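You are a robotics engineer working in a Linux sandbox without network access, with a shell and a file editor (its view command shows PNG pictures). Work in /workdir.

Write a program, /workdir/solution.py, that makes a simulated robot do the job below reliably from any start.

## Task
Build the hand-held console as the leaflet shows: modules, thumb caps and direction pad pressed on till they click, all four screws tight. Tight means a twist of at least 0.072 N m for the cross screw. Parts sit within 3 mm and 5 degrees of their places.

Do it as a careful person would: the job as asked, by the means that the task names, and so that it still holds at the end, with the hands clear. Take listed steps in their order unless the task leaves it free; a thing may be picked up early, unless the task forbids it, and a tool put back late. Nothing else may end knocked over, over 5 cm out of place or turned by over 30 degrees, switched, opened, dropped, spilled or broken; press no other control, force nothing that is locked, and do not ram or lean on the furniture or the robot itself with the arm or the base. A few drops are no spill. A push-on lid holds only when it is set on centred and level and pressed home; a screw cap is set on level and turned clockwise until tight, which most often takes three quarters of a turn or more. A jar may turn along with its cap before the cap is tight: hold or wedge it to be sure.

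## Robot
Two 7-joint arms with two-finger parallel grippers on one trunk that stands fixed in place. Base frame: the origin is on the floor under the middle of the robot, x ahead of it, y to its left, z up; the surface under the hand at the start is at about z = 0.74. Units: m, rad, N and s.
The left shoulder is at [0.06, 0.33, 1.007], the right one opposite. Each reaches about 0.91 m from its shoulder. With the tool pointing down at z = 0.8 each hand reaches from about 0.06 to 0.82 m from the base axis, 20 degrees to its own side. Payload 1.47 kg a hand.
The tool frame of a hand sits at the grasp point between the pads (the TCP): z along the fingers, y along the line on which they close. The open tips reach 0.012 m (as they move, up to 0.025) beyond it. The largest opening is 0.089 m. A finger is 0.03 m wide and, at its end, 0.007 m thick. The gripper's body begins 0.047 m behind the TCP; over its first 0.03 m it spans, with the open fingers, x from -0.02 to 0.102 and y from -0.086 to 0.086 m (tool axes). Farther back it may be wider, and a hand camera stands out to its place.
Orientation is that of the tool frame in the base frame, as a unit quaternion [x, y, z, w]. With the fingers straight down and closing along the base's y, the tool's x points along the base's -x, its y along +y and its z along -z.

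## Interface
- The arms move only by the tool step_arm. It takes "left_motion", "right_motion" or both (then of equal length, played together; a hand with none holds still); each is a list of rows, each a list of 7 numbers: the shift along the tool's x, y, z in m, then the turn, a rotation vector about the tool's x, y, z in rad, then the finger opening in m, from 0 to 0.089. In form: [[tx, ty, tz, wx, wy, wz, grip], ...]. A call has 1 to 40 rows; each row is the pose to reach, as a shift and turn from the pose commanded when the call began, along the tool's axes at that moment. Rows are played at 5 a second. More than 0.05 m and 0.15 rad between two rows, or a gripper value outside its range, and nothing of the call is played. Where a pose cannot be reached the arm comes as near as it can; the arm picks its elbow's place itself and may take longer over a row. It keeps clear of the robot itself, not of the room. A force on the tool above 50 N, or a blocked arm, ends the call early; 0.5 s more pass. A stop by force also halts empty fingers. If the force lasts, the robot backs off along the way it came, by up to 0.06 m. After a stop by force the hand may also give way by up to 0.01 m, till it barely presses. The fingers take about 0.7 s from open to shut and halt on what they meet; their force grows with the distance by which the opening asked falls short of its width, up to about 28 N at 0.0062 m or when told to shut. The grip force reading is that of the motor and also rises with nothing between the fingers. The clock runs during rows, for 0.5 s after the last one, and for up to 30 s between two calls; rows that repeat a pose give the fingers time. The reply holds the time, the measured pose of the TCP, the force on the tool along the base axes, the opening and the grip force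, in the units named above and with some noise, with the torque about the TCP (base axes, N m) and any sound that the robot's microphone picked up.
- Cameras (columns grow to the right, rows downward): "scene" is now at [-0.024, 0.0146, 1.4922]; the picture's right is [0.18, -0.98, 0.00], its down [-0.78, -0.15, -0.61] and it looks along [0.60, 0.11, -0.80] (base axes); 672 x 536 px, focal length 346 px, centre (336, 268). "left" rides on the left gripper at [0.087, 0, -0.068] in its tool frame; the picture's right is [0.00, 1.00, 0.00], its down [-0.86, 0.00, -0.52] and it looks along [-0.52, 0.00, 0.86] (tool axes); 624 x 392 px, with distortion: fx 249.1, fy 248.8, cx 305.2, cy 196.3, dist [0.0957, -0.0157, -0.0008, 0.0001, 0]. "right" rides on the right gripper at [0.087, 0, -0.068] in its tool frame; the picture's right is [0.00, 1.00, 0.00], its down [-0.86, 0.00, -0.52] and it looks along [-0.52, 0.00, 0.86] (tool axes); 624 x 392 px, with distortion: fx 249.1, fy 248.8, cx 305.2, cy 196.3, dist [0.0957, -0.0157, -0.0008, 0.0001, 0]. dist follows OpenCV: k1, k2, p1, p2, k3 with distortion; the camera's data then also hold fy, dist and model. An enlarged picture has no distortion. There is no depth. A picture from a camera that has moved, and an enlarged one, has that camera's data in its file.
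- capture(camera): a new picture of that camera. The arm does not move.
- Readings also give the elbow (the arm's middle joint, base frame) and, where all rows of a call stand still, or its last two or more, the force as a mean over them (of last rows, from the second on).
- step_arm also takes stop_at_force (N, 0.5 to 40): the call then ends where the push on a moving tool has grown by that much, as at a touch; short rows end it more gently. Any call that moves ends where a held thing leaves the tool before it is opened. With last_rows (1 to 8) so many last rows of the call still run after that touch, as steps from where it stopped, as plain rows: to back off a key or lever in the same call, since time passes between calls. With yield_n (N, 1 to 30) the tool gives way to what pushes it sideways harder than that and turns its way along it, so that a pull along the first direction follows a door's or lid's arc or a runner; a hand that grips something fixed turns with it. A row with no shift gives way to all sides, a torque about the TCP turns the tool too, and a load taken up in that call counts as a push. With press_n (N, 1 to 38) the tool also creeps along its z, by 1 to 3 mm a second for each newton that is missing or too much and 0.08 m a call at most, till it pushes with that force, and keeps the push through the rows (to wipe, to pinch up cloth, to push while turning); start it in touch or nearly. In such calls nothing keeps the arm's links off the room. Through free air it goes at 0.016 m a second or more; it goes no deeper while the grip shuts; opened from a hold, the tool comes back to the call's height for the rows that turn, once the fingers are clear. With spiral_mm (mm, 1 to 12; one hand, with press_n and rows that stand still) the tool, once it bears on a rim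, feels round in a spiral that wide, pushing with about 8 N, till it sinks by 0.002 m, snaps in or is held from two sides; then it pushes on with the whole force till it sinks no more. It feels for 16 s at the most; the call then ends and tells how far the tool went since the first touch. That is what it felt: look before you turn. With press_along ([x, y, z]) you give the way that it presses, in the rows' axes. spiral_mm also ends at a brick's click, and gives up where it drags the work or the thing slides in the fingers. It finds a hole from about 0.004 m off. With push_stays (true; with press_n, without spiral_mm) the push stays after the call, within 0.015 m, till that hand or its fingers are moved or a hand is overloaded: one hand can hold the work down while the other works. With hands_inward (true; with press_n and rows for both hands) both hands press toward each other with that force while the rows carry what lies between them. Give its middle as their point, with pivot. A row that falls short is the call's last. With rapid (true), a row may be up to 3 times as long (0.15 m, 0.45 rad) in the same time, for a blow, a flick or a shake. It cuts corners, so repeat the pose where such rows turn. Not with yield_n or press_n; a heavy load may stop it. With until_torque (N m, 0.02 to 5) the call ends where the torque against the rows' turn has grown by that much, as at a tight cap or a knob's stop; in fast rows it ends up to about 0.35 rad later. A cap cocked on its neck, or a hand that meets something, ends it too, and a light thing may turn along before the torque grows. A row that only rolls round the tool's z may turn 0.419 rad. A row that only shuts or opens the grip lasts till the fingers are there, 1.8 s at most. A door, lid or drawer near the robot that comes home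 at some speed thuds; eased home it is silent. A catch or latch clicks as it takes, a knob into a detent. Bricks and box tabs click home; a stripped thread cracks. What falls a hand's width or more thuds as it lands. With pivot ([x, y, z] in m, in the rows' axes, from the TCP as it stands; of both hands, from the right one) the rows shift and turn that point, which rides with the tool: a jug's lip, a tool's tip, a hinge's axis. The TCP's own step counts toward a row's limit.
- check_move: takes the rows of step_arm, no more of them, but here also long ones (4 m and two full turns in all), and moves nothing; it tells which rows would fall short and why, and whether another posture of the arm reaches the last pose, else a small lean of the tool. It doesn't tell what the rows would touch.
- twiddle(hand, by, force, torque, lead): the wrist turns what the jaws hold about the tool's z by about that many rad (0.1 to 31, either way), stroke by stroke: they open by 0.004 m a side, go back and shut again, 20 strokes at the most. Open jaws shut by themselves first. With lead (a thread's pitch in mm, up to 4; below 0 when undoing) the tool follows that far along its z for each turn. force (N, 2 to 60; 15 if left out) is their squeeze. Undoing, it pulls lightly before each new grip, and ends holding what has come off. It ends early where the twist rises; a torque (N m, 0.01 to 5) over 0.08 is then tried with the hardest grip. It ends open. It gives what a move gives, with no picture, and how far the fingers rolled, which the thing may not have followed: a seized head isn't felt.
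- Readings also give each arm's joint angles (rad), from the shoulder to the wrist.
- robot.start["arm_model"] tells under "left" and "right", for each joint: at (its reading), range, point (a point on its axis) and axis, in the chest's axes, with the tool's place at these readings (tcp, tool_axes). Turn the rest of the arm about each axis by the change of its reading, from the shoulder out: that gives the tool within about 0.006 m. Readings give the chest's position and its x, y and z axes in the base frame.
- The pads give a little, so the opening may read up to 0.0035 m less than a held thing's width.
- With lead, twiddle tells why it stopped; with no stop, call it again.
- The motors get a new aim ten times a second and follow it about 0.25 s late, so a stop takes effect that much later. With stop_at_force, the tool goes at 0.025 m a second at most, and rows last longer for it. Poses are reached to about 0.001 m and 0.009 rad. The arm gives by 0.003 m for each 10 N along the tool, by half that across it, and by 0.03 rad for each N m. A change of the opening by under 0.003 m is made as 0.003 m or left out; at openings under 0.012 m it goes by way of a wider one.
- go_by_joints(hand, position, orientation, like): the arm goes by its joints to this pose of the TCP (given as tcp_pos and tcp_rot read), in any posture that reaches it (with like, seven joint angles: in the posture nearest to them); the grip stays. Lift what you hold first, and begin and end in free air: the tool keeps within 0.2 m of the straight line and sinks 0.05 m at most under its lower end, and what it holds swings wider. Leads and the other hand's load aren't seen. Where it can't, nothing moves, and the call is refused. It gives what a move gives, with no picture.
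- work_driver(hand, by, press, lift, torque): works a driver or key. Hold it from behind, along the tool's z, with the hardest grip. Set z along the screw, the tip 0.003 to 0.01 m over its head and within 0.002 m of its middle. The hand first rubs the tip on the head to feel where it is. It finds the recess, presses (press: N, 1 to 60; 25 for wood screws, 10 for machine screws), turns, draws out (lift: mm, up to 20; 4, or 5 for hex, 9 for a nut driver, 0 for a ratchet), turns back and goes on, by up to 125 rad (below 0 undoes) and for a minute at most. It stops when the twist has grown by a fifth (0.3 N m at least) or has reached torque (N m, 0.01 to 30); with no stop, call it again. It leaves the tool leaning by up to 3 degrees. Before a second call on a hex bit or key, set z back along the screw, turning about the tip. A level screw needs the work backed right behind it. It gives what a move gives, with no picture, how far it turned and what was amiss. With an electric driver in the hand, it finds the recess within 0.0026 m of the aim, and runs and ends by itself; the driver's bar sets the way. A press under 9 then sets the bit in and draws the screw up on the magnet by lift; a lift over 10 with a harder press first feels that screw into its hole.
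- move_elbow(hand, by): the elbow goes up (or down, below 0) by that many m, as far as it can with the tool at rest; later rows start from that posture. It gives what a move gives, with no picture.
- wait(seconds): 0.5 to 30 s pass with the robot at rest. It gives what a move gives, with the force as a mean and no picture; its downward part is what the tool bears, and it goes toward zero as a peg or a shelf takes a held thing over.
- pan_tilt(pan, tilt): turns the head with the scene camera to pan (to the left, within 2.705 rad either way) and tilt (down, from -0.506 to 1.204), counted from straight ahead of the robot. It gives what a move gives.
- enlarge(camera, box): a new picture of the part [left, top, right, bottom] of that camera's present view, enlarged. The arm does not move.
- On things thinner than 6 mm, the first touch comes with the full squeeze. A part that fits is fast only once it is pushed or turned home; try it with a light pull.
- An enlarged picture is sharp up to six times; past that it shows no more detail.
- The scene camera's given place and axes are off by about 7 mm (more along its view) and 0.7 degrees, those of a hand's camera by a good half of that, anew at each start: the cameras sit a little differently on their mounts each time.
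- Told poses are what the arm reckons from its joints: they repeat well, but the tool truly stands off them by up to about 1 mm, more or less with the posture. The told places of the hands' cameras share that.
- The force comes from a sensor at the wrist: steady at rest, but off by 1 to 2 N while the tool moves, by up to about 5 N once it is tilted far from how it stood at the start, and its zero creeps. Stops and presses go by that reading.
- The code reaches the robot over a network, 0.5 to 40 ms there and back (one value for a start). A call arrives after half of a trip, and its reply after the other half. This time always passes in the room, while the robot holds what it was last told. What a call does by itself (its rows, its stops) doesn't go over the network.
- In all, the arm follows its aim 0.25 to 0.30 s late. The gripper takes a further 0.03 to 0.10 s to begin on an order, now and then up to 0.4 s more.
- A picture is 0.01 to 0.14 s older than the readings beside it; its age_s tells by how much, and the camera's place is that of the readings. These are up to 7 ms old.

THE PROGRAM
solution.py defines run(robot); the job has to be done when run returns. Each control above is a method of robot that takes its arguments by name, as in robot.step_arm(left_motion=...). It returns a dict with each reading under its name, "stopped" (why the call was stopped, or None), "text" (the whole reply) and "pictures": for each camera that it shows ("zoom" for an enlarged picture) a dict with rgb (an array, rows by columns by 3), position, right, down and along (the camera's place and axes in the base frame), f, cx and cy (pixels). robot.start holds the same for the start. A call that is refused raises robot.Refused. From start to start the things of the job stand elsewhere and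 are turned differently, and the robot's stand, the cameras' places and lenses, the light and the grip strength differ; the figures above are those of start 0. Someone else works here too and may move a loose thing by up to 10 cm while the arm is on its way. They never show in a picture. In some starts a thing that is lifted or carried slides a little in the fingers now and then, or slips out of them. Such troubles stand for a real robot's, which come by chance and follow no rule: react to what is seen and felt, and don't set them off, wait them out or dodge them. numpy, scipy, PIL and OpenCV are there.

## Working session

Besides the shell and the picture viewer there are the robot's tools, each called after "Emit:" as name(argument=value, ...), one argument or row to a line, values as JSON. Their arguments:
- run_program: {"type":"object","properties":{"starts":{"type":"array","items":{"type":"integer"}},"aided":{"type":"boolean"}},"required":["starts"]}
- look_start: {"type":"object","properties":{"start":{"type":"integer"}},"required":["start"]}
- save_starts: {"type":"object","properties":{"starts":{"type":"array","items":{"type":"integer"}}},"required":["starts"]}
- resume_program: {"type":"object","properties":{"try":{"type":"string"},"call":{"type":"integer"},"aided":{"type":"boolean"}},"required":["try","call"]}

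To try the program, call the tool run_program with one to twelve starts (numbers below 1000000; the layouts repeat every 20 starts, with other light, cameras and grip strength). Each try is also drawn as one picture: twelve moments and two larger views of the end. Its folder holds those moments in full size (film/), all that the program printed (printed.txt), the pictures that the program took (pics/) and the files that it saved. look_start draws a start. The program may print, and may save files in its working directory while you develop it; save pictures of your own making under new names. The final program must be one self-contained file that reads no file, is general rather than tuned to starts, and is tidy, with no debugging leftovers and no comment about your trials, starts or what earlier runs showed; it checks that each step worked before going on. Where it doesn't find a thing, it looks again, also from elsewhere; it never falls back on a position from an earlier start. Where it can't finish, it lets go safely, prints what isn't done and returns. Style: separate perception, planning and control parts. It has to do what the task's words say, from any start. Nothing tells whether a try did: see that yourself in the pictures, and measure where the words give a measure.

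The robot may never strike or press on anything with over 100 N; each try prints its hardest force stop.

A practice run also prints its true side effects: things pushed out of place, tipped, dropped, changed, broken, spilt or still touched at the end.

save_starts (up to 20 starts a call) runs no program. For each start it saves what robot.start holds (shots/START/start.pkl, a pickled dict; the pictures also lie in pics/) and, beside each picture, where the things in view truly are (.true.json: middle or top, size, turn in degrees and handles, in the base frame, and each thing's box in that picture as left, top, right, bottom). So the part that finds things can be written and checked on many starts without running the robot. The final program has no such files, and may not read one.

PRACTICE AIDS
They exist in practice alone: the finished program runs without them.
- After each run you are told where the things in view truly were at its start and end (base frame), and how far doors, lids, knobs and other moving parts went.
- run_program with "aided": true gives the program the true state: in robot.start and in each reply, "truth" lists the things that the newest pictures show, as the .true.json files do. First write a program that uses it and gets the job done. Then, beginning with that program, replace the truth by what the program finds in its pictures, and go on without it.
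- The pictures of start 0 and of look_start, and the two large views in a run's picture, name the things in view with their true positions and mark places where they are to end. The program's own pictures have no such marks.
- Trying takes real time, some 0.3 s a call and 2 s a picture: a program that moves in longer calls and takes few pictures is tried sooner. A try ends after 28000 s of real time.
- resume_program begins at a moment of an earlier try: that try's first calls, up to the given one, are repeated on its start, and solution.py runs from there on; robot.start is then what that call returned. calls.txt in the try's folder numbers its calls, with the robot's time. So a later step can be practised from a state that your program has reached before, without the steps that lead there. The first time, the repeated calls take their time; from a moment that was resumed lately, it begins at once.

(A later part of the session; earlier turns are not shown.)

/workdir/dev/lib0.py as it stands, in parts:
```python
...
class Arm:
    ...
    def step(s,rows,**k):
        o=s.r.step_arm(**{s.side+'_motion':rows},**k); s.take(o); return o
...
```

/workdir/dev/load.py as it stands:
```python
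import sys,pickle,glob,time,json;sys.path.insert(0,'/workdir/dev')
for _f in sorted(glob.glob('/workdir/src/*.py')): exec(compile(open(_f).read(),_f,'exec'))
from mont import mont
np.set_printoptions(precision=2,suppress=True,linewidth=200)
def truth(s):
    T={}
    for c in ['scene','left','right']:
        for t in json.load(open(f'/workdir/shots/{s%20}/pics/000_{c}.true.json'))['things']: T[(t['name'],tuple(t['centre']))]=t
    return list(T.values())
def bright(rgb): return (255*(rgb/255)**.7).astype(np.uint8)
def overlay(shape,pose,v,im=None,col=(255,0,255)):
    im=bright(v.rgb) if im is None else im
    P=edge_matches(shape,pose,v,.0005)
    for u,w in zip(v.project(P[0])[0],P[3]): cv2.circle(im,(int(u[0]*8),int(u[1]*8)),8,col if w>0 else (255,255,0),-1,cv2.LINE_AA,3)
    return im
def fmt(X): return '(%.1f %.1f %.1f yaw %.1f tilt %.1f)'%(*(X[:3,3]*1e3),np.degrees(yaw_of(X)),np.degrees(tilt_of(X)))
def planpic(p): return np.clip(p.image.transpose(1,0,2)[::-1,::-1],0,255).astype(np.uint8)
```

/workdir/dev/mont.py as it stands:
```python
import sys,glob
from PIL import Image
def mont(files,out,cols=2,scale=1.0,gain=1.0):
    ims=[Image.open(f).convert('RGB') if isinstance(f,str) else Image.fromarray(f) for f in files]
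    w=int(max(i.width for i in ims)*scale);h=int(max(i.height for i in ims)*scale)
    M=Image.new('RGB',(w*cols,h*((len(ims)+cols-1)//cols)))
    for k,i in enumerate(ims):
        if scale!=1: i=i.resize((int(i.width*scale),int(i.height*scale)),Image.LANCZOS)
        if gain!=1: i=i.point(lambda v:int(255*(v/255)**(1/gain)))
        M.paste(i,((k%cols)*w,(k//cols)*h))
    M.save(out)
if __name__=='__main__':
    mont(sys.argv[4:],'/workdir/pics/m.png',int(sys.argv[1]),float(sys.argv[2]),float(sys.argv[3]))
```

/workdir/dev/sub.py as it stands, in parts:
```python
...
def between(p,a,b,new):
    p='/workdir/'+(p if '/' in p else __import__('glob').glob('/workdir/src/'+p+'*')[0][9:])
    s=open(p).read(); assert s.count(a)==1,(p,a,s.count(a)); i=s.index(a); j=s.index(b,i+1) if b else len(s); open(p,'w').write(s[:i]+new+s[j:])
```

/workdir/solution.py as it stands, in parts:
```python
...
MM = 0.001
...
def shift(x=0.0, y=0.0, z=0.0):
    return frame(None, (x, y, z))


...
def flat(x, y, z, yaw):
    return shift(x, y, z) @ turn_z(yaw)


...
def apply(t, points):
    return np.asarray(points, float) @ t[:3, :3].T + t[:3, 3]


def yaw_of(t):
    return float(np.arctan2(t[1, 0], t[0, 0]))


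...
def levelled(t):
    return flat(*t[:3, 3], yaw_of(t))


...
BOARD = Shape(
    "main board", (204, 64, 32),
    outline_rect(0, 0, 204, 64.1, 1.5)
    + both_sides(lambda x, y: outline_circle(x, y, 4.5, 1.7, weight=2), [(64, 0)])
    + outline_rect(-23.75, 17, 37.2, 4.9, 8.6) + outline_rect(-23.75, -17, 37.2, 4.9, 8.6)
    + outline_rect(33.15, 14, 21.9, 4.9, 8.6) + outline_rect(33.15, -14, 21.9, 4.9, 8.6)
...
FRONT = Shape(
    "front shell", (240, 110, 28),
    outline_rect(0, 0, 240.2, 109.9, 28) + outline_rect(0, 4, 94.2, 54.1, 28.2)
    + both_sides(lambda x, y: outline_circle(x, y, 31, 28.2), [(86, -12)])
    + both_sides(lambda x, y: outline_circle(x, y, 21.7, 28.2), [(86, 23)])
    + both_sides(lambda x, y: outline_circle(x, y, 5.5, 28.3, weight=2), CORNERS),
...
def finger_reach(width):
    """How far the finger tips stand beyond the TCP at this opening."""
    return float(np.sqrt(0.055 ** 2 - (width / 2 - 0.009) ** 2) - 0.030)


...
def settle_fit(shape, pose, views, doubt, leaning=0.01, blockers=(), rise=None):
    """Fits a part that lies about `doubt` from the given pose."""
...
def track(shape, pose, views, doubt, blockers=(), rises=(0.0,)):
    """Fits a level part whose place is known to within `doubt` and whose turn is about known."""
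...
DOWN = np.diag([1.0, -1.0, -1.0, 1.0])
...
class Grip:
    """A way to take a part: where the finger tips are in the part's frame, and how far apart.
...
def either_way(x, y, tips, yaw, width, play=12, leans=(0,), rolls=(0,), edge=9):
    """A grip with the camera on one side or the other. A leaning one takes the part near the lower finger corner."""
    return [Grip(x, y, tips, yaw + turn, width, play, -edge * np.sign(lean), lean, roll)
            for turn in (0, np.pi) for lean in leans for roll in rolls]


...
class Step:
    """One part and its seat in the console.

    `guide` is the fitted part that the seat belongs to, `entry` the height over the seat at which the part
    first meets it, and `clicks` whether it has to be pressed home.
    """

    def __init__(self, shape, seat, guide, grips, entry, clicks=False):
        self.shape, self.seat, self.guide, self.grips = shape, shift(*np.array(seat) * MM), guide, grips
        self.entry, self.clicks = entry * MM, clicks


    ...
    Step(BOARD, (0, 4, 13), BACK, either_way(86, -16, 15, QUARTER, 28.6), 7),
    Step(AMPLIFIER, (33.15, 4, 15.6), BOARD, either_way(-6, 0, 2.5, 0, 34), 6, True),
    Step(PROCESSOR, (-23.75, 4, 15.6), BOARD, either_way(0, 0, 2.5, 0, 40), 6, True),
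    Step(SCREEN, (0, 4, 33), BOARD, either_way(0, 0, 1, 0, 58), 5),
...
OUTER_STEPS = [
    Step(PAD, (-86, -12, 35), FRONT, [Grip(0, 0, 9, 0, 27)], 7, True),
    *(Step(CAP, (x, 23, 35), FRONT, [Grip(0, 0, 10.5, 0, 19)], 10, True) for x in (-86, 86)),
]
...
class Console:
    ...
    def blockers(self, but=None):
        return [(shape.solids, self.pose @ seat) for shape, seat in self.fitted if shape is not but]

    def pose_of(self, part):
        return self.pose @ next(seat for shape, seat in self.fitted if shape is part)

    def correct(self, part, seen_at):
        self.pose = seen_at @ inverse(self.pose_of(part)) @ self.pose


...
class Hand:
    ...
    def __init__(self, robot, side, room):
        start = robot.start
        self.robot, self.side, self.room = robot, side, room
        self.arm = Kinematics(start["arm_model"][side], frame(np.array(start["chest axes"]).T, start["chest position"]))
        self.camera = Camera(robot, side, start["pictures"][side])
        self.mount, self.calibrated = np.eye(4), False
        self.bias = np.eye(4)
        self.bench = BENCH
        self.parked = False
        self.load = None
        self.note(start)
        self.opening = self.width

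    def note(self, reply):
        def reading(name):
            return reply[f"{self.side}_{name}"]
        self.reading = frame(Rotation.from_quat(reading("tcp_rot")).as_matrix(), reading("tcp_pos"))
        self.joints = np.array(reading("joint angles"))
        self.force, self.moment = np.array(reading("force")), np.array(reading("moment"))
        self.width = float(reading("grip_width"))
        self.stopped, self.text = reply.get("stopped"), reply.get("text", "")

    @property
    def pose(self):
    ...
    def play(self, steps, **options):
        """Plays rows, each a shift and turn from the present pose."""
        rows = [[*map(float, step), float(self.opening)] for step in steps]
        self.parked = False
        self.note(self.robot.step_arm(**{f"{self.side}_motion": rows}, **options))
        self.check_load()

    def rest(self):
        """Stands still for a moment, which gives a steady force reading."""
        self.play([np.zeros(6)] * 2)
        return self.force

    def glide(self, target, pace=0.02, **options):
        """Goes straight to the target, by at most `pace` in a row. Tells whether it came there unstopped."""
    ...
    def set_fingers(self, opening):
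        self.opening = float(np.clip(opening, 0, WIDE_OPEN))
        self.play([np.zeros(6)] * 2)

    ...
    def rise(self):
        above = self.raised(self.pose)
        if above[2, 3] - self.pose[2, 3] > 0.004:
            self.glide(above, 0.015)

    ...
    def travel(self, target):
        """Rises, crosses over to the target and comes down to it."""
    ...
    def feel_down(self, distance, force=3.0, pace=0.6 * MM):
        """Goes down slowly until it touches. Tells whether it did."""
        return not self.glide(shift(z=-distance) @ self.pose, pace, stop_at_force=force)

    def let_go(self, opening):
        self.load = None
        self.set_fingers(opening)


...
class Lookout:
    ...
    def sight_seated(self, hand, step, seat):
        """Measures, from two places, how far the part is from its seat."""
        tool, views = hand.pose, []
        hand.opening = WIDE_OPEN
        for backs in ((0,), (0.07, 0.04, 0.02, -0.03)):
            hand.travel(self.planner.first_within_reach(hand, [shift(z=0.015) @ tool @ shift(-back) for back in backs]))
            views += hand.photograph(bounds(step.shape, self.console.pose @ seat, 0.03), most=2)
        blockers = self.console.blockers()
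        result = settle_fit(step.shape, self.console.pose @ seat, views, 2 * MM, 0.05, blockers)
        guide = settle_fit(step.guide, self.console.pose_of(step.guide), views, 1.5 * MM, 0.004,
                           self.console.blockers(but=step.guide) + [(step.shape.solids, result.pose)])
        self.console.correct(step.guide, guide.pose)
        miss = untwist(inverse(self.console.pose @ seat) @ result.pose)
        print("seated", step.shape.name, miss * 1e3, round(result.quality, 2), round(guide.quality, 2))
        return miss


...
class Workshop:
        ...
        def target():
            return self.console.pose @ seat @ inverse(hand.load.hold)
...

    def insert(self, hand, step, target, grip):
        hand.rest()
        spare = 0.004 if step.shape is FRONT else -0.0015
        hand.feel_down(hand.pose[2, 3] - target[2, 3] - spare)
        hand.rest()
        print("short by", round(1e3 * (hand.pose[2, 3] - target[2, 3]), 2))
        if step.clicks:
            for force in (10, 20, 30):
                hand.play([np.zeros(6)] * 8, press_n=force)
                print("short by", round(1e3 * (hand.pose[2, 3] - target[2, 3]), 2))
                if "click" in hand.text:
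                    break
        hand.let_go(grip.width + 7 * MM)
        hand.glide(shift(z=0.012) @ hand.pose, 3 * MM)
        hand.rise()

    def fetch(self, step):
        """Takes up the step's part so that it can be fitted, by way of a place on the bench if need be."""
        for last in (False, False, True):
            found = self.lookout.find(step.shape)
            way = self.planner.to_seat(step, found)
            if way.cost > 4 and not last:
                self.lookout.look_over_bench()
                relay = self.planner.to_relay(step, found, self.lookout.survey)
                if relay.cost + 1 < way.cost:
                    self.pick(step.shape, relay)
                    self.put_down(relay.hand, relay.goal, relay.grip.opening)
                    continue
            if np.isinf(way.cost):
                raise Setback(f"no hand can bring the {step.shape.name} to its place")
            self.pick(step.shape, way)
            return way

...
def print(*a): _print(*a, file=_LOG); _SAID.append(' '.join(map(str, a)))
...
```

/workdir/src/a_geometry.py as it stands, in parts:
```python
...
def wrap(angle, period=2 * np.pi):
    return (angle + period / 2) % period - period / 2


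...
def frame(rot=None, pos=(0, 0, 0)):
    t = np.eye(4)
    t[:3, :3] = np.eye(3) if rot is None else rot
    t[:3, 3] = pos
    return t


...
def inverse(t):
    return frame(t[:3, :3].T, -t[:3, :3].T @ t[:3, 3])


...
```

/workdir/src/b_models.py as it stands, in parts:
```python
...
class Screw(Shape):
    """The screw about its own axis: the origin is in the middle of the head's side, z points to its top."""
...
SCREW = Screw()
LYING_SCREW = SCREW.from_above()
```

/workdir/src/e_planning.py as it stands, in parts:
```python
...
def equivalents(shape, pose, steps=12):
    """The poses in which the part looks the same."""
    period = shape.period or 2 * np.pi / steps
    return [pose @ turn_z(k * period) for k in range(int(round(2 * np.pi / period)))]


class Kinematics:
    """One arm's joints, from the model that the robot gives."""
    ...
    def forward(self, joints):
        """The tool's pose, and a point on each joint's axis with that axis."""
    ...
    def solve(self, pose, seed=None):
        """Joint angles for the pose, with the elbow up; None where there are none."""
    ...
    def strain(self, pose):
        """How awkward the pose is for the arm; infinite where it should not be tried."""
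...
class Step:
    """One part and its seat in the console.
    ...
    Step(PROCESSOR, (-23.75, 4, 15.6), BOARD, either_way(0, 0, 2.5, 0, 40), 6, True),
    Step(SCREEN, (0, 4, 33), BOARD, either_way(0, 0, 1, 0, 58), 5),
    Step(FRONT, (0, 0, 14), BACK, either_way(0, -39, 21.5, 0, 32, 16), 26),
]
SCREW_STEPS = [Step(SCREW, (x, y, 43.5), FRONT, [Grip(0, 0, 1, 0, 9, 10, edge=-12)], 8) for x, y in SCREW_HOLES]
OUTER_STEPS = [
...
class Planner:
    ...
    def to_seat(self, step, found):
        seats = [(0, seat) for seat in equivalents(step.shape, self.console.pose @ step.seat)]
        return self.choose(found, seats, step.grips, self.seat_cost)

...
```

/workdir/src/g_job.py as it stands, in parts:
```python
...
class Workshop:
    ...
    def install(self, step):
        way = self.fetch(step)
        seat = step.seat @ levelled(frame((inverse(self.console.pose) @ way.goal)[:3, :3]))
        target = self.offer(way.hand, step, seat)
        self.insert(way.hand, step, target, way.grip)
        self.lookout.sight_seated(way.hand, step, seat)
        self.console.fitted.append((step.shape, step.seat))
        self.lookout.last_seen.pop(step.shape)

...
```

View /workdir/pics/leaf.png

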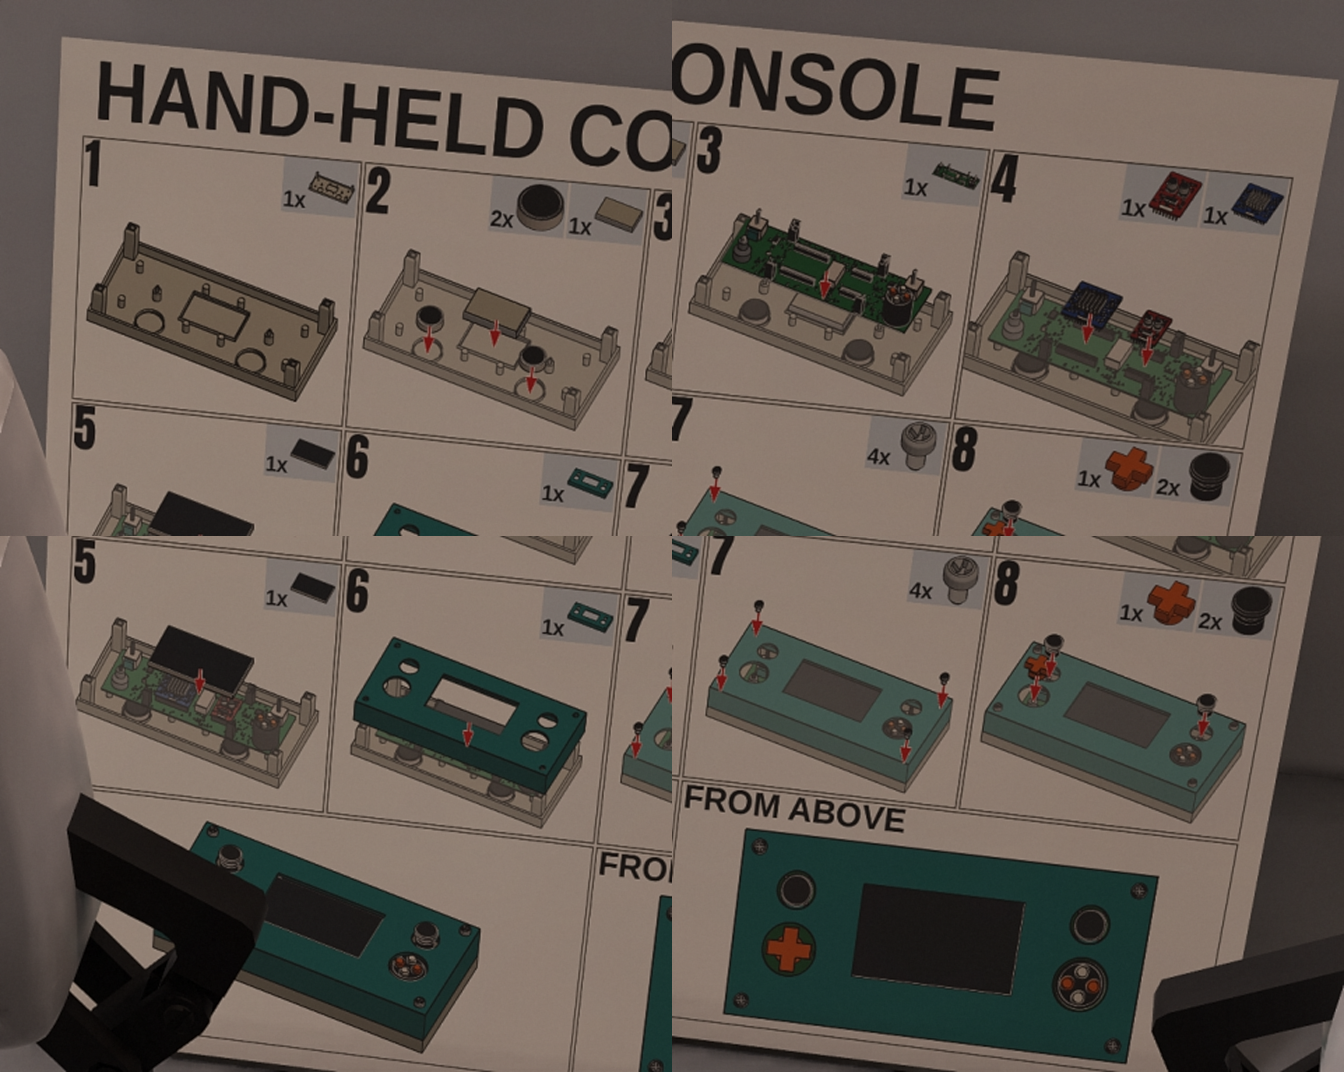

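```bash
cd /workdir; grep -n "insert\|press_n\|short by" runs/017_start0/log.txt | sed -n 1,60p | cut -c1-210 | grep -A9 "amplifier\|processor\|direction" | head -40; tail -25 runs/019_start0/log.txt | cut -c1-220
```

```text
321:> insert right amplifier module (575.8 83.3 781.5 yaw 87.4 tilt 178.8)  [196s]
325:short by 6.05
326:  #282 t318 r1.9 step r 8x[ 0.  0.  0.  0.  0.  0. 26.] {'press_n': 10} p [577.3  85.6 787.9] F [-3.  -2.3 10.6] M [-0.06  0.15  0.03] w34.1 g27  
327:short by 5.35
328:  #283 t320 r1.9 step r 8x[ 0.  0.  0.  0.  0.  0. 26.] {'press_n': 20} p [578.9  86.4 786.3] F [-3.8 -3.2 18.9] M [-0.09  0.23  0.03] w34.1 g28  
329:short by 3.75
330:  #284 t322 r2.2 step r 8x[ 0.  0.  0.  0.  0.  0. 26.] {'press_n': 30} p [580.   87.6 784.5] F [-7.  -5.6 28.8] M [-0.22  0.42  0.09] w34.1 g27  
331:short by 1.95
379:> insert left processor module (582.4 133.6 782.9 yaw -92.8 tilt 178.2)  [233s]
383:short by 6.29
384:  #330 t374 r2.1 step l 8x[ 0.  0.  0.  0.  0.  0. 32.] {'press_n': 10} p [582.5 133.8 787.3] F [-2.9  0.6  9.7] M [0.05 0.08 0.  ] w39.6 g28  
385:short by 4.39
386:  #331 t377 r2.0 step l 8x[ 0.  0.  0.  0.  0.  0. 32.] {'press_n': 20} p [583.2 133.  783.7] F [-5.6  1.7 19.2] M [-0.09  0.34 -0.02] w39.6 g27 heard: snap 
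387:short by 0.79
388:  #332 t379 r2.2 step l 8x[ 0.  0.  0.  0.  0.  0. 32.] {'press_n': 30} p [585.  132.5 783.2] F [-10.1   3.9  30.8] M [-0.09  0.61 -0.08] w39.6 g28  
389:short by 0.29
436:> insert left screen (584.5 109.5 794.9 yaw -92.9 tilt 179.2)  [268s]
440:short by 2.15
--
539:> insert left direction pad (572.3 196.0 809.5 yaw -2.9 tilt 179.3)  [328s]
543:short by 0.69
544:  #476 t524 r2.0 step l 8x[ 0.  0.  0.  0.  0.  0. 19.] {'press_n': 10} p [573.  196.4 810. ] F [-3.   1.6 10.3] M [0.02 0.1  0.  ] w26.8 g28  
545:short by 0.39
546:  #477 t526 r2.5 step l 8x[ 0.  0.  0.  0.  0.  0. 19.] {'press_n': 20} p [573.8 196.4 808.4] F [-6.6  2.4 20.1] M [ 0.19  0.15 -0.02] w26.8 g28 heard: snap 
547:short by -1.21
548:  #478 t528 r2.4 step l 8x[ 0.  0.  0.  0.  0.  0. 19.] {'press_n': 30} p [575.2 195.9 808.1] F [-7.5  2.9 29. ] M [ 0.17  0.32 -0.08] w26.8 g27  
549:short by -1.51
600:> insert left thumb cap (608.9 194.1 811.6 yaw -2.6 tilt 180.0)  [363s]
604:short by 2.92
  #310 t349 r0.4 step r 1x[-0.75  0.17  4.15 -0.35  1.02 -9.36  0.  ] {'stop_at_force': 5} p [575.3  74.1 814.6] F [ 0.3 -0.3 -0.4] M [ 0.04  0.04 -0.01] w0.0 g19  
  #311 t350 r0.7 step r 2x[0. 0. 0. 0. 0. 0. 0.]  p [575.3  74.3 814.7] F [ 0.1 -0.3 -0.3] M [ 0.04  0.01 -0.01] w0.0 g19  
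  #312 t351 r0.4 step r 2x[ -0.04   0.02 -16.68   0.     0.     0.     0.  ]  p [575.   73.5 831.6] F [-0.1 -0.1 -0.8] M [ 0.01  0.   -0.01] w0.0 g19  
  #313 t352 r0.3 step r 1x[ 0.23 -0.1   0.26  1.1   2.4   1.94  0.  ]  p [574.9  73.5 831.8] F [-0.1 -0.2 -0.4] M [ 0.03 -0.02 -0.01] w0.0 g19  
  #314 t354 r0.7 step r 4x[ 0.32 -0.04 33.65  1.1   2.4   1.94  0.  ] {'stop_at_force': 5} p [575.2  74.  797.5] F [ 0.5 -0.2 -0.4] M [ 0.03  0.07 -0.01] w0.0 g19  
  #315 t356 r0.9 step r 11x[ 0.01 -0.01  6.    0.    0.    0.    0.  ] {'stop_at_force': 3.0} p [575.3  73.9 797.1] F [ 0.3 -0.1  0.2] M [ 0.01  0.   -0.01] w0.0 g20 stopped in row 5 (right hand): the force on the tool c
  #316 t356 r0.9 step r 2x[0. 0. 0. 0. 0. 0. 0.]  p [575.2  73.9 797.2] F [ 0.4 -0.3 -0.1] M [ 0.02  0.04 -0.01] w0.0 g19  
touch 2.049284854409694
  #317 t358 r1.8 step r 6x[0. 0. 0. 0. 0. 0. 0.] {'press_n': 10, 'yield_n': 1} p [576.   74.5 796.9] F [0.9 0.2 9.1] M [0.02 0.04 0.01] w0.0 g19  
  #318 t360 r1.7 step r 6x[0. 0. 0. 0. 0. 0. 0.] {'press_n': 20, 'yield_n': 1} p [575.1  74.9 794.5] F [-1.3 -1.6 18.1] M [0.01 0.17 0.03] w0.0 g22 heard: snap 
  #319 t362 r1.7 step r 5x[0. 0. 0. 0. 0. 0. 0.] {'press_n': 25, 'yield_n': 1} p [575.2  74.9 794.4] F [ 0.1 -0.9 23.6] M [0.01 0.1  0.01] w0.0 g22  
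  #320 t363 r1.9 step r 5x[0. 0. 0. 0. 0. 0. 0.] {'press_n': 15, 'yield_n': 1} p [575.2  74.8 794.5] F [ 1.2  0.3 15.1] M [0.07 0.07 0.02] w0.0 g23  
  #321 t365 r1.8 step r 5x[0. 0. 0. 0. 0. 0. 0.] {'press_n': 8, 'yield_n': 1} p [574.7  74.4 794.6] F [0.9 0.6 8.2] M [0.05 0.06 0.01] w0.0 g22  
  #322 t366 r1.7 step r 5x[0. 0. 0. 0. 0. 0. 0.] {'press_n': 3, 'yield_n': 1} p [573.8  73.7 794.7] F [1.5 1.  2.4] M [ 0.05  0.   -0.01] w0.0 g22  
  #323 t368 r2.0 step r 5x[0. 0. 0. 0. 0. 0. 0.] {'press_n': 1, 'yield_n': 1} p [573.5  73.3 794.7] F [1.8 0.3 1.8] M [ 0.03  0.   -0.03] w0.0 g22  
  #324 t369 r1.1 step r 2x[0. 0. 0. 0. 0. 0. 0.]  p [573.3  73.3 794.7] F [ 1.9 -0.1  2.1] M [ 0.04 -0.01 -0.03] w0.0 g22  
  #325 t370 r1.1 step r 5x[ -0.08  -0.17 -12.     0.     0.     0.     0.  ]  p [573.   73.  805.5] F [ 0.3 -0.2 -0.3] M [ 0.02  0.05 -0.01] w0.0 g19  
  #326 t371 r0.5 step r 2x[ -0.19  -0.45 -26.04   0.     0.     0.     0.  ]  p [572.9  72.8 831.2] F [ 0.  -0.5 -0.4] M [ 0.05  0.01 -0.01] w0.0 g20  
  #327 t374 r1.4 go_b r [ 0.79  0.49 -0.01  1.91 -0.52  0.53  1.19]  p [514.2  73.3 822.8] F [ 0.8  0.1 -0.4] M [-0.01  0.08  0.  ] w0.0 g19  
    track main board [328, 329] (570.0 105.7 751.9 yaw -92.5 tilt 0.5) q0.68 s120  moved [ 0.48 -1.64  0.25 -8.17 -1.13  0.88]
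  #330 t376 r0.8 go_b r [0.64 0.83 0.01 1.2  0.1  1.26 0.62]  p [550.2  73.6 832.2] F [ 0.3 -0.5 -0.2] M [ 0.07  0.07 -0.02] w0.0 g19  
  #333 t378 r1.0 go_b r [ 0.67  0.82  0.03  1.22 -0.16  1.24 -0.74]  p [567.6  53.8 832.3] F [ 0.2 -0.6 -0.6] M [ 0.07  0.02 -0.01] w0.0 g19  
    settle_fit main board [328, 329, 331, 332, 334, 335] (570.0 105.1 751.5 yaw -92.5 tilt 0.3) q0.57 s498  moved [ 0.57  0.07 -0.48  4.01 -1.65 -1.45]
    settle_fit amplifier module [328, 329, 331, 332, 334, 335] (568.9 72.3 754.6 yaw -92.6 tilt 1.2) q0.66 s377  moved [ -0.31   0.36   0.43   6.41 -17.21  -1.25]
measured [ -0.31   0.36   0.43   6.41 -17.21  -1.25] 0.6567944250871081
```

```bash
cd /workdir; cat > /tmp/e.py <<'E'
import sys; sys.path.insert(0,'dev'); from sub import *
sub('f_','''        self.load = None
        self.note(start)''','''        self.load = None
        self.snaps = 0
        self.note(start)''')
sub('f_','''        self.stopped, self.text = reply.get("stopped"), reply.get("text", "")
''','''        self.stopped, self.text = reply.get("stopped"), reply.get("text", "")
        self.snaps += any("snap" in line for line in self.text.splitlines() if line.startswith("heard"))
''')
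sub('f_','''    def let_go(self, opening):''','''    def press(self, forces):
        """Pushes along the tool, harder each time until something snaps, and eases off. Tells whether it snapped."""
        snaps = self.snaps
        for force in forces:
            self.play([np.zeros(6)] * 7, press_n=force, yield_n=1)
            if self.snaps > snaps:
                break
        for lighter in (25, 15, 8, 3, 1):
            if lighter < force:
                self.play([np.zeros(6)] * 5, press_n=lighter, yield_n=1)
        return self.snaps > snaps

    def withdraw(self):
        """Draws straight back from what the fingers have let go of, and rises."""
        self.glide(self.pose @ shift(z=-0.012), 3 * MM)
        self.rise()

    def let_go(self, opening):''')
sub('e_','''    first meets it, and `clicks` whether it has to be pressed home.
    """

    def __init__(self, shape, seat, guide, grips, entry, clicks=False):
        self.shape, self.seat, self.guide, self.grips = shape, shift(*np.array(seat) * MM), guide, grips
        self.entry, self.clicks = entry * MM, clicks
''','''    first meets it. A part that clicks home has a `crown`, the point on its top where it may be pressed, and the
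    `forces` that it takes while it is held.
    """

    def __init__(self, shape, seat, guide, grips, entry, crown=None, forces=()):
        self.shape, self.seat, self.guide, self.grips = shape, shift(*np.array(seat) * MM), guide, grips
        self.entry, self.forces = entry * MM, forces
        self.crown = None if crown is None else np.array(crown) * MM
''')
sub('e_','(33.15, 4, 15.6), BOARD, either_way(-6, 0, 2.5, 0, 34), 6, True)','(33.15, 4, 15.8), BOARD, either_way(-6, 0, 2.5, 0, 34), 6, (0, 3, 14.4), (8, 14))')
sub('e_','(-23.75, 4, 15.6), BOARD, either_way(0, 0, 2.5, 0, 40), 6, True)','(-23.75, 4, 15.8), BOARD, either_way(0, 0, 2.5, 0, 40), 6, (0, 0, 14.6), (10, 20))')
sub('e_','(-86, -12, 35), FRONT, [Grip(0, 0, 9, 0, 27)], 7, True)','(-86, -12, 35.3), FRONT, [Grip(0, 0, 9, 0, 27)], 7, (0, 0, 14), (8, 14))')
sub('e_','(x, 23, 35), FRONT, [Grip(0, 0, 10.5, 0, 19)], 10, True)','(x, 23, 36), FRONT, [Grip(0, 0, 10.5, 0, 19)], 9, (0, 0, 15), (6, 11))')
between('g_','    def insert(self, hand','    def fetch(self','''    def insert(self, hand, step, target, grip):
        hand.rest()
        snaps = hand.snaps
        spare = 0.003 if step.shape is FRONT else -0.0015
        hand.feel_down(hand.pose[2, 3] - target[2, 3] - spare)
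        hand.rest()
        print("short by", round(1e3 * (hand.pose[2, 3] - target[2, 3]), 2))
        if step.forces and hand.snaps == snaps:
            hand.press(step.forces)
            print("short by", round(1e3 * (hand.pose[2, 3] - target[2, 3]), 2), hand.snaps - snaps)
        pose = hand.pose @ hand.load.hold
        hand.let_go(grip.width + 7 * MM)
        hand.withdraw()
        if step.forces and hand.snaps == snaps:
            self.press_home(hand, step, pose)

    def press_home(self, hand, step, pose):
        """Presses on the part's top with the shut fingers."""
        crown = apply(pose, step.crown)
        tool = flat(*crown, yaw_of(hand.pose)) @ DOWN @ shift(z=-finger_reach(0))
        hand.set_fingers(0)
        hand.travel(shift(z=0.006) @ tool)
        hand.feel_down(0.014)
        print("touch", round(1e3 * (hand.pose[2, 3] - tool[2, 3]), 2))
        snapped = hand.press((10, 18, 26, 34))
        print("top press", snapped)
        hand.withdraw()

''')
sub('g_','''        blockers = self.console.blockers()
        result = settle_fit(step.shape, self.console.pose @ seat, views, 2 * MM, 0.05, blockers)
        guide = settle_fit(step.guide, self.console.pose_of(step.guide), views, 1.5 * MM, 0.004,
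                           self.console.blockers(but=step.guide) + [(step.shape.solids, result.pose)])
        self.console.correct(step.guide, guide.pose)
''','''        guide = FRONT if step.shape is FRONT else step.guide
        self.console.fitted.append((step.shape, seat))
        found = track(guide, levelled(self.console.pose_of(guide)), views, 0.008, self.console.blockers(but=guide))
        self.console.fitted.pop()
        if step.shape is not FRONT:
            self.console.correct(guide, found.pose)
        result = settle_fit(step.shape, self.console.pose @ seat, views, 2 * MM, 0.05, self.console.blockers())
        guide = found
''')
E
python3 /tmp/e.py; ./mk m1; grep -c . solution.py
```

```text
1545
```

Emit:
run_program(
  starts=[0],
)

```text
start 0: the program ran to its end; ended at 726 s after 633 calls; force stops 0; side effects: none; picture: runs/020_start0/film.png
truly, at the start (base frame, m): beige back shell middle [0.573, 0.107, 0.76], turned -92.0 degrees; silver flat battery middle [0.385, -0.046, 0.745], turned 127.0 degrees; green main board middle [0.687, 0.122, 0.77], turned -90.0 degrees; black screen middle [0.632, 0.345, 0.757], turned -59.0 degrees; teal front shell middle [0.445, 0.411, 0.754], turned -63.0 degrees; round speaker middle [0.665, -0.201, 0.744], turned 134.0 degrees; round speaker middle [0.461, -0.31, 0.744], turned 36.0 degrees; blue processor module middle [0.424, 0.12, 0.747], turned -41.0 degrees; red amplifier module middle [0.542, -0.322, 0.747], turned -96.0 degrees; black thumb cap middle [0.591, -0.218, 0.748], turned -160.0 degrees; black thumb cap middle [0.413, -0.238, 0.748], turned -40.0 degrees; orange direction pad middle [0.518, -0.083, 0.747], turned 12.0 degrees; cross screw middle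 [0.656, -0.18, 0.744], turned 110.0 degrees; cross screw middle [0.765, -0.036, 0.744], turned -73.0 degrees; cross screw middle [0.606, -0.064, 0.744], turned 72.0 degrees; screw block middle [0.654, -0.085, 0.747], turned -90.0 degrees
truly, at the end (base frame, m): beige back shell middle [0.568, 0.109, 0.76], turned -91.0 degrees; silver flat battery middle [0.576, 0.109, 0.748], turned -91.0 degrees; green main board middle [0.571, 0.108, 0.769], turned -91.0 degrees; black screen middle [0.572, 0.109, 0.774], turned -91.0 degrees; teal front shell middle [0.567, 0.109, 0.769], turned -91.0 degrees; round speaker middle [0.538, 0.167, 0.747], turned -167.0 degrees; blue processor module middle [0.572, 0.132, 0.763], turned -91.0 degrees; red amplifier module middle [0.571, 0.075, 0.763], turned -91.0 degrees; black thumb cap middle [0.589, 0.022, 0.785], turned -131.0 degrees; black thumb cap middle [0.592, 0.194, 0.785], turned 19.0 degrees; orange direction pad middle [0.557, 0.195, 0.782], turned 89.0 degrees; cross screw middle [0.656, -0.18, 0.744], turned 110.0 degrees; cross screw middle [0.606, -0.064, 0.744], turned 72.0 degrees; screw block middle [0.654, -0.085, 0.747], turned -90.0 degrees; board trestle middle [0.687, 0.122, 0.747], turned -90.0 degrees; cross screwdriver middle [0.72, -0.157, 0.755], turned -91.0 degrees
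short by -0.2
seated speaker [ 0.12  0.03 -0.19 12.8   4.08 -0.01] 0.85 0.74
short by -0.35
seated speaker [ 0.22 -0.03 -0.07  8.2  -8.42 -0.01] 0.93 0.81
short by -0.08
seated battery [  0.48  -0.25   2.1  -41.87   4.03   2.95] 0.78 0.75
short by -0.32
seated main board [-0.23 -0.17 -0.16  1.75  1.    3.81] 0.83 0.82
short by 6.39
short by 3.49 0
touch -0.14
top press True
seated amplifier module [ -0.18  -0.04  -0.09  -0.56 -15.29  -5.83] 0.96 0.8
short by 5.35
short by 1.45 0
touch 3.2
top press True
seated processor module [-0.48 -0.03 -0.32 -2.67 14.7   6.29] 0.82 0.7
short by -1.47
seated screen [-0.05  0.42 -1.41  5.06 -3.35 -0.09] 0.82 0.8
short by 3.47
seated front shell [-0.24 -0.3   0.51 -2.47 -5.08  3.37] 0.96 0.96
short by 0.63
short by 0.43 0
touch 0.25
top press True
seated direction pad [-0.29  0.37 -0.53  0.67  7.93 10.43] 0.97 0.84
short by 1.72
short by 0.12 1
seated thumb cap [ -2.37   0.23  -0.38  -9.48 140.34  -0.06] 0.9 0.84
short by 1.47
short by 0.07 1
seated thumb cap [-0.77 -0.4   0.36  3.66  1.05 -0.  ] 0.9 0.74
```

```bash
cd /workdir; grep CHECKPOINT runs/020_start0/log.txt | tr '\n' ';'; grep -n "press_n" runs/020_start0/log.txt | cut -c1-190 | sed -n 1,40p
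```

```text
CHECKPOINT setup call 80;CHECKPOINT 0 call 119;CHECKPOINT 1 call 161;CHECKPOINT 2 call 201;CHECKPOINT 3 call 251;CHECKPOINT 4 call 312;CHECKPOINT 5 call 375;CHECKPOINT 6 call 421;CHECKPOINT 7 call 468;CHECKPOINT 8 call 532;CHECKPOINT 9 call 586;CHECKPOINT 10 call 633;331:  #287 t322 r1.6 step r 7x[ 0.  0.  0.  0.  0.  0. 26.] {'press_n': 8, 'yield_n': 1} p [575.3  84.5 787.4] F [-1.  -1.4  8.2] M [-0.08  0.04  0.06] w34.1 g27  
332:  #288 t324 r1.6 step r 7x[ 0.  0.  0.  0.  0.  0. 26.] {'press_n': 14, 'yield_n': 1} p [575.3  84.5 785.9] F [ 0.  -0.7 11.4] M [-0.06 -0.01  0.  ] w34.1 g28  
333:  #289 t325 r1.5 step r 5x[ 0.  0.  0.  0.  0.  0. 26.] {'press_n': 8, 'yield_n': 1} p [575.3  84.5 785.9] F [0.1 0.2 8.4] M [-0.03 -0.08 -0.02] w34.1 g28  
334:  #290 t327 r1.3 step r 5x[ 0.  0.  0.  0.  0.  0. 26.] {'press_n': 3, 'yield_n': 1} p [574.6  83.7 785.8] F [ 0.5 -0.3  4.2] M [ 0.01 -0.05 -0.01] w34.1 g27  
335:  #291 t329 r1.3 step r 5x[ 0.  0.  0.  0.  0.  0. 26.] {'press_n': 1, 'yield_n': 1} p [573.9  83.3 786.1] F [0.7 0.1 0.8] M [ 0.06  0.   -0.01] w34.1 g28  
346:  #299 t342 r1.8 step r 7x[0. 0. 0. 0. 0. 0. 0.] {'press_n': 10, 'yield_n': 1} p [577.8  78.5 797.6] F [-0.4 -1.   9.7] M [-0.04  0.11  0.  ] w0.0 g20  
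347:  #300 t344 r1.9 step r 7x[0. 0. 0. 0. 0. 0. 0.] {'press_n': 18, 'yield_n': 1} p [577.6  78.5 794.4] F [-0.3 -0.1 16.8] M [-0.05  0.05 -0.01] w0.0 g23 heard: snap 
348:  #301 t345 r1.5 step r 5x[0. 0. 0. 0. 0. 0. 0.] {'press_n': 15, 'yield_n': 1} p [577.6  78.5 794.4] F [ 0.8  0.2 15. ] M [ 0.01  0.09 -0.02] w0.0 g22  
349:  #302 t347 r1.6 step r 5x[0. 0. 0. 0. 0. 0. 0.] {'press_n': 8, 'yield_n': 1} p [577.2  78.2 794.5] F [0.4 0.2 8.5] M [ 0.03  0.07 -0.01] w0.0 g22  
350:  #303 t348 r1.7 step r 5x[0. 0. 0. 0. 0. 0. 0.] {'press_n': 3, 'yield_n': 1} p [576.3  77.6 794.6] F [ 0.  -0.2  4.3] M [ 0.02  0.02 -0.01] w0.0 g22  
351:  #304 t350 r1.8 step r 5x[0. 0. 0. 0. 0. 0. 0.] {'press_n': 1, 'yield_n': 1} p [576.   76.8 794.4] F [ 0.7 -0.2  0.9] M [0.07 0.06 0.  ] w0.0 g22  
404:  #349 t401 r1.8 step l 7x[ 0.  0.  0.  0.  0.  0. 32.] {'press_n': 10, 'yield_n': 1} p [577.9 130.5 786.9] F [-0.2  0.6  9.6] M [-0.02  0.1   0.  ] w39.6 g27  
405:  #350 t403 r1.9 step l 7x[ 0.  0.  0.  0.  0.  0. 32.] {'press_n': 20, 'yield_n': 1} p [577.7 130.8 783.7] F [-0.6  0.6 19.3] M [-0.05  0.08 -0.03] w39.6 g28  
406:  #351 t405 r1.8 step l 5x[ 0.  0.  0.  0.  0.  0. 32.] {'press_n': 15, 'yield_n': 1} p [577.6 130.8 783.7] F [-0.9 -0.5 16.2] M [ 0.   -0.02  0.  ] w39.6 g28  
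407:  #352 t406 r1.9 step l 5x[ 0.  0.  0.  0.  0.  0. 32.] {'press_n': 8, 'yield_n': 1} p [577.  131.2 784. ] F [-0.4 -0.5  9.3] M [-0.01 -0.09  0.04] w39.6 g27  
408:  #353 t408 r1.6 step l 5x[ 0.  0.  0.  0.  0.  0. 32.] {'press_n': 3, 'yield_n': 1} p [576.2 131.6 784.3] F [ 0.3 -0.6  3.6] M [ 0.04 -0.09 -0.01] w39.6 g28  
409:  #354 t409 r1.5 step l 5x[ 0.  0.  0.  0.  0.  0. 32.] {'press_n': 1, 'yield_n': 1} p [575.2 131.9 784.2] F [ 1.6 -0.2  1.9] M [ 0.07 -0.12  0.02] w39.6 g28  
420:  #362 t421 r1.7 step l 7x[0. 0. 0. 0. 0. 0. 0.] {'press_n': 10, 'yield_n': 1} p [577.  130.7 798.9] F [1.  0.3 8.1] M [ 0.03  0.05 -0.04] w0.0 g23  
421:  #363 t423 r1.9 step l 7x[0. 0. 0. 0. 0. 0. 0.] {'press_n': 18, 'yield_n': 1} p [576.8 130.7 794.5] F [-1.7  0.8 17.7] M [0.16 0.15 0.01] w0.0 g22 heard: snap 
422:  #364 t425 r1.5 step l 5x[0. 0. 0. 0. 0. 0. 0.] {'press_n': 15, 'yield_n': 1} p [576.9 130.6 794.6] F [-1.2  0.8 16.1] M [ 0.06  0.04 -0.01] w0.0 g22  
423:  #365 t426 r2.1 step l 5x[0. 0. 0. 0. 0. 0. 0.] {'press_n': 8, 'yield_n': 1} p [576.4 130.8 794.6] F [ 1.5 -0.7  8.2] M [0.   0.   0.01] w0.0 g23  
424:  #366 t428 r1.6 step l 5x[0. 0. 0. 0. 0. 0. 0.] {'press_n': 3, 'yield_n': 1} p [575.7 130.9 794.6] F [ 1.8 -0.2  2.7] M [-0.04 -0.01  0.  ] w0.0 g22  
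425:  #367 t429 r1.6 step l 5x[0. 0. 0. 0. 0. 0. 0.] {'press_n': 1, 'yield_n': 1} p [574.8 131.5 794.9] F [-0.4  0.7  1.5] M [-0.06  0.02  0.  ] w0.0 g22  
577:  #507 t575 r2.1 step l 7x[ 0.  0.  0.  0.  0.  0. 19.] {'press_n': 8, 'yield_n': 1} p [561.6 195.1 810.5] F [-0.4  0.8  8.2] M [0.08 0.07 0.  ] w26.8 g28  
578:  #508 t577 r2.1 step l 7x[ 0.  0.  0.  0.  0.  0. 19.] {'press_n': 14, 'yield_n': 1} p [561.6 195.1 810.3] F [ 0.   0.3 13.2] M [0.09 0.09 0.  ] w26.8 g28  
579:  #509 t579 r1.7 step l 5x[ 0.  0.  0.  0.  0.  0. 19.] {'press_n': 8, 'yield_n': 1} p [561.3 195.1 810.4] F [ 0.7 -0.3  8.5] M [0.09 0.05 0.  ] w26.8 g28  
580:  #510 t580 r1.7 step l 5x[ 0.  0.  0.  0.  0.  0. 19.] {'press_n': 3, 'yield_n': 1} p [560.  195.5 810.6] F [ 2.2 -1.3  2.8] M [0.08 0.   0.  ] w26.8 g28  
581:  #511 t582 r1.9 step l 5x[ 0.  0.  0.  0.  0.  0. 19.] {'press_n': 1, 'yield_n': 1} p [559.1 195.4 810.7] F [-0.2 -0.3  1.4] M [0.07 0.03 0.  ] w26.8 g28  
592:  #519 t594 r2.1 step l 7x[0. 0. 0. 0. 0. 0. 0.] {'press_n': 10, 'yield_n': 1} p [560.6 194.6 814.6] F [-1.4 -0.5 10.7] M [0.13 0.13 0.01] w0.0 g22  
593:  #520 t596 r2.1 step l 7x[0. 0. 0. 0. 0. 0. 0.] {'press_n': 18, 'yield_n': 1} p [560.3 194.5 813.7] F [-0.4 -0.5 17. ] M [0.1  0.05 0.  ] w0.0 g23 heard: snap 
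594:  #521 t598 r1.7 step l 5x[0. 0. 0. 0. 0. 0. 0.] {'press_n': 15, 'yield_n': 1} p [560.3 194.5 813.7] F [ 0.4 -0.6 15.3] M [ 0.07 -0.02  0.  ] w0.0 g22  
595:  #522 t599 r1.7 step l 5x[0. 0. 0. 0. 0. 0. 0.] {'press_n': 8, 'yield_n': 1} p [559.8 194.6 813.8] F [ 1.2 -0.4  8.1] M [ 0.04 -0.02  0.05] w0.0 g22  
596:  #523 t601 r1.8 step l 5x[0. 0. 0. 0. 0. 0. 0.] {'press_n': 3, 'yield_n': 1} p [559.1 195.1 813.5] F [-0.2 -0.7  4.6] M [0.02 0.03 0.01] w0.0 g22  
597:  #524 t602 r1.8 step l 5x[0. 0. 0. 0. 0. 0. 0.] {'press_n': 1, 'yield_n': 1} p [558.6 195.  813.6] F [1.9 0.  2.2] M [ 0.04 -0.04  0.01] w0.0 g22  
655:  #573 t661 r2.4 step l 7x[ 0.  0.  0.  0.  0.  0. 11.] {'press_n': 6, 'yield_n': 1} p [594.3 194.2 814. ] F [0.4 0.6 5.6] M [0.07 0.11 0.  ] w18.7 g20  
656:  #574 t663 r2.5 step l 7x[ 0.  0.  0.  0.  0.  0. 11.] {'press_n': 11, 'yield_n': 1} p [594.4 194.5 812.8] F [ 0.8 -0.1  9.3] M [ 0.03  0.12 -0.01] w18.7 g20 heard: snap 
657:  #575 t664 r1.9 step l 5x[ 0.  0.  0.  0.  0.  0. 11.] {'press_n': 8, 'yield_n': 1} p [594.3 194.5 812.8] F [ 1.7 -0.3  7.8] M [-0.01  0.08  0.  ] w18.7 g20  
658:  #576 t666 r2.1 step l 5x[ 0.  0.  0.  0.  0.  0. 11.] {'press_n': 3, 'yield_n': 1} p [593.5 194.7 812.6] F [ 1.3 -0.5  3.8] M [-0.03  0.09  0.04] w18.7 g20  
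659:  #577 t667 r2.0 step l 5x[ 0.  0.  0.  0.  0.  0. 11.] {'press_n': 1, 'yield_n': 1} p [592.3 194.4 812.7] F [ 1.9 -0.3  2.2] M [0.08 0.06 0.06] w18.7 g20  
711:  #620 t714 r2.4 step r 7x[ 0.  0.  0.  0.  0.  0. 11.] {'press_n': 6, 'yield_n': 1} p [590.4  24.8 813.8] F [ 0.4 -0.2  6. ] M [ 0.04 -0.01 -0.01] w18.7 g20  
```

```bash
cd /workdir; cat > /tmp/e.py <<'E'
import sys; sys.path.insert(0,'dev'); from sub import *
sub('e_','''        self.crown = None if crown is None else np.array(crown) * MM
''','''        self.crown = None if crown is None else np.array(crown) * MM

    def seats(self):
        """The poses in the console that the part may be brought to."""
        if self.shape is LYING_SCREW:
            return [seat @ inverse(Screw.LYING) for seat in equivalents(SCREW, self.seat, 24)]
        return equivalents(self.shape, self.seat)
''')
sub('e_','[Step(SCREW, (x, y, 43.5), FRONT, [Grip(0, 0, 1, 0, 9, 10, edge=-12)], 8)','[Step(LYING_SCREW, (x, y, 47.5), FRONT, [Grip(0, 0, 0.9, 0, 9, 10, edge=-11.5)], 4)')
sub('e_','[(0, seat) for seat in equivalents(step.shape, self.console.pose @ step.seat)]','[(0, self.console.pose @ seat) for seat in step.seats()]')
sub('e_','(0, 4, 33), BOARD','(0, 4, 31.5), BOARD')
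sub('e_','(0, 3, 14.4), (8, 14))','(0, 3, 14.4), (10,))')
sub('e_','(0, 0, 14.6), (10, 20))','(0, 0, 14.6), (10,))')
sub('e_','(0, 0, 14), (8, 14))','(0, 0, 14), (10, 19))')
sub('g_','seat = step.seat @ levelled(frame((inverse(self.console.pose) @ way.goal)[:3, :3]))','seat = inverse(self.console.pose) @ way.goal')
E
python3 /tmp/e.py; cat > dev/k1.py <<'E'
exec(open('/workdir/dev/load.py').read())
st=pickle.load(open('/workdir/shots/0/start.pkl','rb'))
chest=frame(np.array(st["chest axes"]).T, st["chest position"])
K=Kinematics(st['arm_model']['right'],chest); print(K.low,K.high)
g=SCREW_STEPS[0].grips[0]
for p in [(0.53,0.0),(0.62,0.0),(0.53,0.2),(0.62,0.2),(0.42,-0.1),(0.42,0.1),(0.36,-0.2)]:
    print(p, 'dist %.2f'%np.linalg.norm(np.array(p)-K.shoulder[:2]))
    out=np.arctan2(*(np.array(p)-K.shoulder[:2])[::-1])
    for a in range(0,360,30):
        T=flat(*p,.7875,out+np.radians(a))@inverse(Screw.LYING)@g.tool
        j=K.solve(T); s=K.strain(T)
        if j is not None and (p in [(0.53,0.0),(0.62,0.2),(0.42,-0.1)]): print('   ',a,'z dir %4.0f'%np.degrees(wrap(np.arctan2(T[1,2],T[0,2])-out)),j,'%.2f'%s,'low pts',K.forward(j)[1][3:,2])
E
python3 dev/k1.py
```

```text
[-3.05 -2.02 -3.05 -0.05 -3.05 -1.66 -3.05] [3.05 2.06 3.05 3.16 3.05 3.11 3.05]
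(0.53, 0.0) dist 0.57
    0 z dir    0 [ 0.61  0.85  0.    2.38  0.   -1.34 -0.  ] 0.54 low pts [1.16 0.81 0.81 0.85]
    30 z dir   30 [ 0.36  0.48  0.    2.29  2.23  0.99 -2.83] 1.34 low pts [1.24 0.95 0.95 0.85]
    60 z dir   60 [ 0.21  0.67  0.    1.95  1.51  1.23 -2.59] 0.51 low pts [1.2  0.95 0.95 0.85]
    90 z dir   90 [ 0.2   0.99  0.    1.35  1.05  1.62 -2.43] 0.35 low pts [1.12 0.94 0.94 0.85]
    270 z dir  -90 [ 1.03  0.99 -0.    1.35 -1.05  1.62  2.43] 0.35 low pts [1.12 0.94 0.94 0.85]
    300 z dir  -60 [ 1.01  0.67 -0.    1.95 -1.51  1.23  2.59] 0.51 low pts [1.2  0.95 0.95 0.85]
    330 z dir  -30 [ 0.86  0.48 -0.    2.29 -2.23  0.99  2.83] 1.34 low pts [1.24 0.95 0.95 0.85]
(0.62, 0.0) dist 0.65
(0.53, 0.2) dist 0.71
(0.62, 0.2) dist 0.77
    0 z dir    0 [ 0.76  1.1  -0.    1.61  0.   -0.82 -0.  ] 0.00 low pts [1.09 0.81 0.81 0.85]
    30 z dir   30 [ 0.62  0.92  0.    1.48  2.1   0.74 -2.48] 0.46 low pts [1.14 0.94 0.94 0.85]
    60 z dir   60 [ 0.47  1.24  0.    0.93  1.42  1.19 -2.11] 0.56 low pts [1.05 0.92 0.92 0.85]
    300 z dir  -60 [ 1.04  1.24 -0.    0.93 -1.42  1.19  2.11] 0.56 low pts [1.05 0.92 0.92 0.85]
    330 z dir  -30 [ 0.89  0.92 -0.    1.48 -2.1   0.74  2.48] 0.46 low pts [1.14 0.94 0.94 0.85]
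(0.42, -0.1) dist 0.43
    30 z dir   30 [ 0.14  0.23 -0.    2.75  2.14  1.15 -3.  ] inf low pts [1.28 0.96 0.96 0.85]
    60 z dir   60 [ 0.01  0.41  0.    2.41  1.43  1.27 -2.81] 1.20 low pts [1.25 0.95 0.95 0.85]
    90 z dir   90 [ 0.04  0.65  0.    1.97  0.96  1.53 -2.7 ] 0.80 low pts [1.21 0.95 0.95 0.85]
    120 z dir  120 [ 0.17  0.91  0.    1.47  0.64  1.86 -2.69] 0.74 low pts [1.14 0.95 0.95 0.85]
    150 z dir  150 [ 0.35  1.21  0.    0.9   0.37  2.23 -2.81] 1.37 low pts [1.06 0.95 0.95 0.85]
    210 z dir -150 [ 0.79  1.21 -0.    0.9  -0.37  2.23  2.81] 1.37 low pts [1.06 0.95 0.95 0.85]
    240 z dir -120 [ 0.96  0.91 -0.    1.47 -0.64  1.86  2.69] 0.75 low pts [1.14 0.95 0.95 0.85]
    270 z dir  -90 [ 1.09  0.65 -0.    1.97 -0.96  1.53  2.7 ] 0.80 low pts [1.21 0.95 0.95 0.85]
    300 z dir  -60 [ 1.13  0.41 -0.    2.41 -1.43  1.27  2.81] 1.20 low pts [1.25 0.95 0.95 0.85]
    330 z dir  -30 [ 1.    0.23  0.    2.75 -2.14  1.15  3.  ] inf low pts [1.28 0.96 0.96 0.85]
(0.42, 0.1) dist 0.56
(0.36, -0.2) dist 0.33
```

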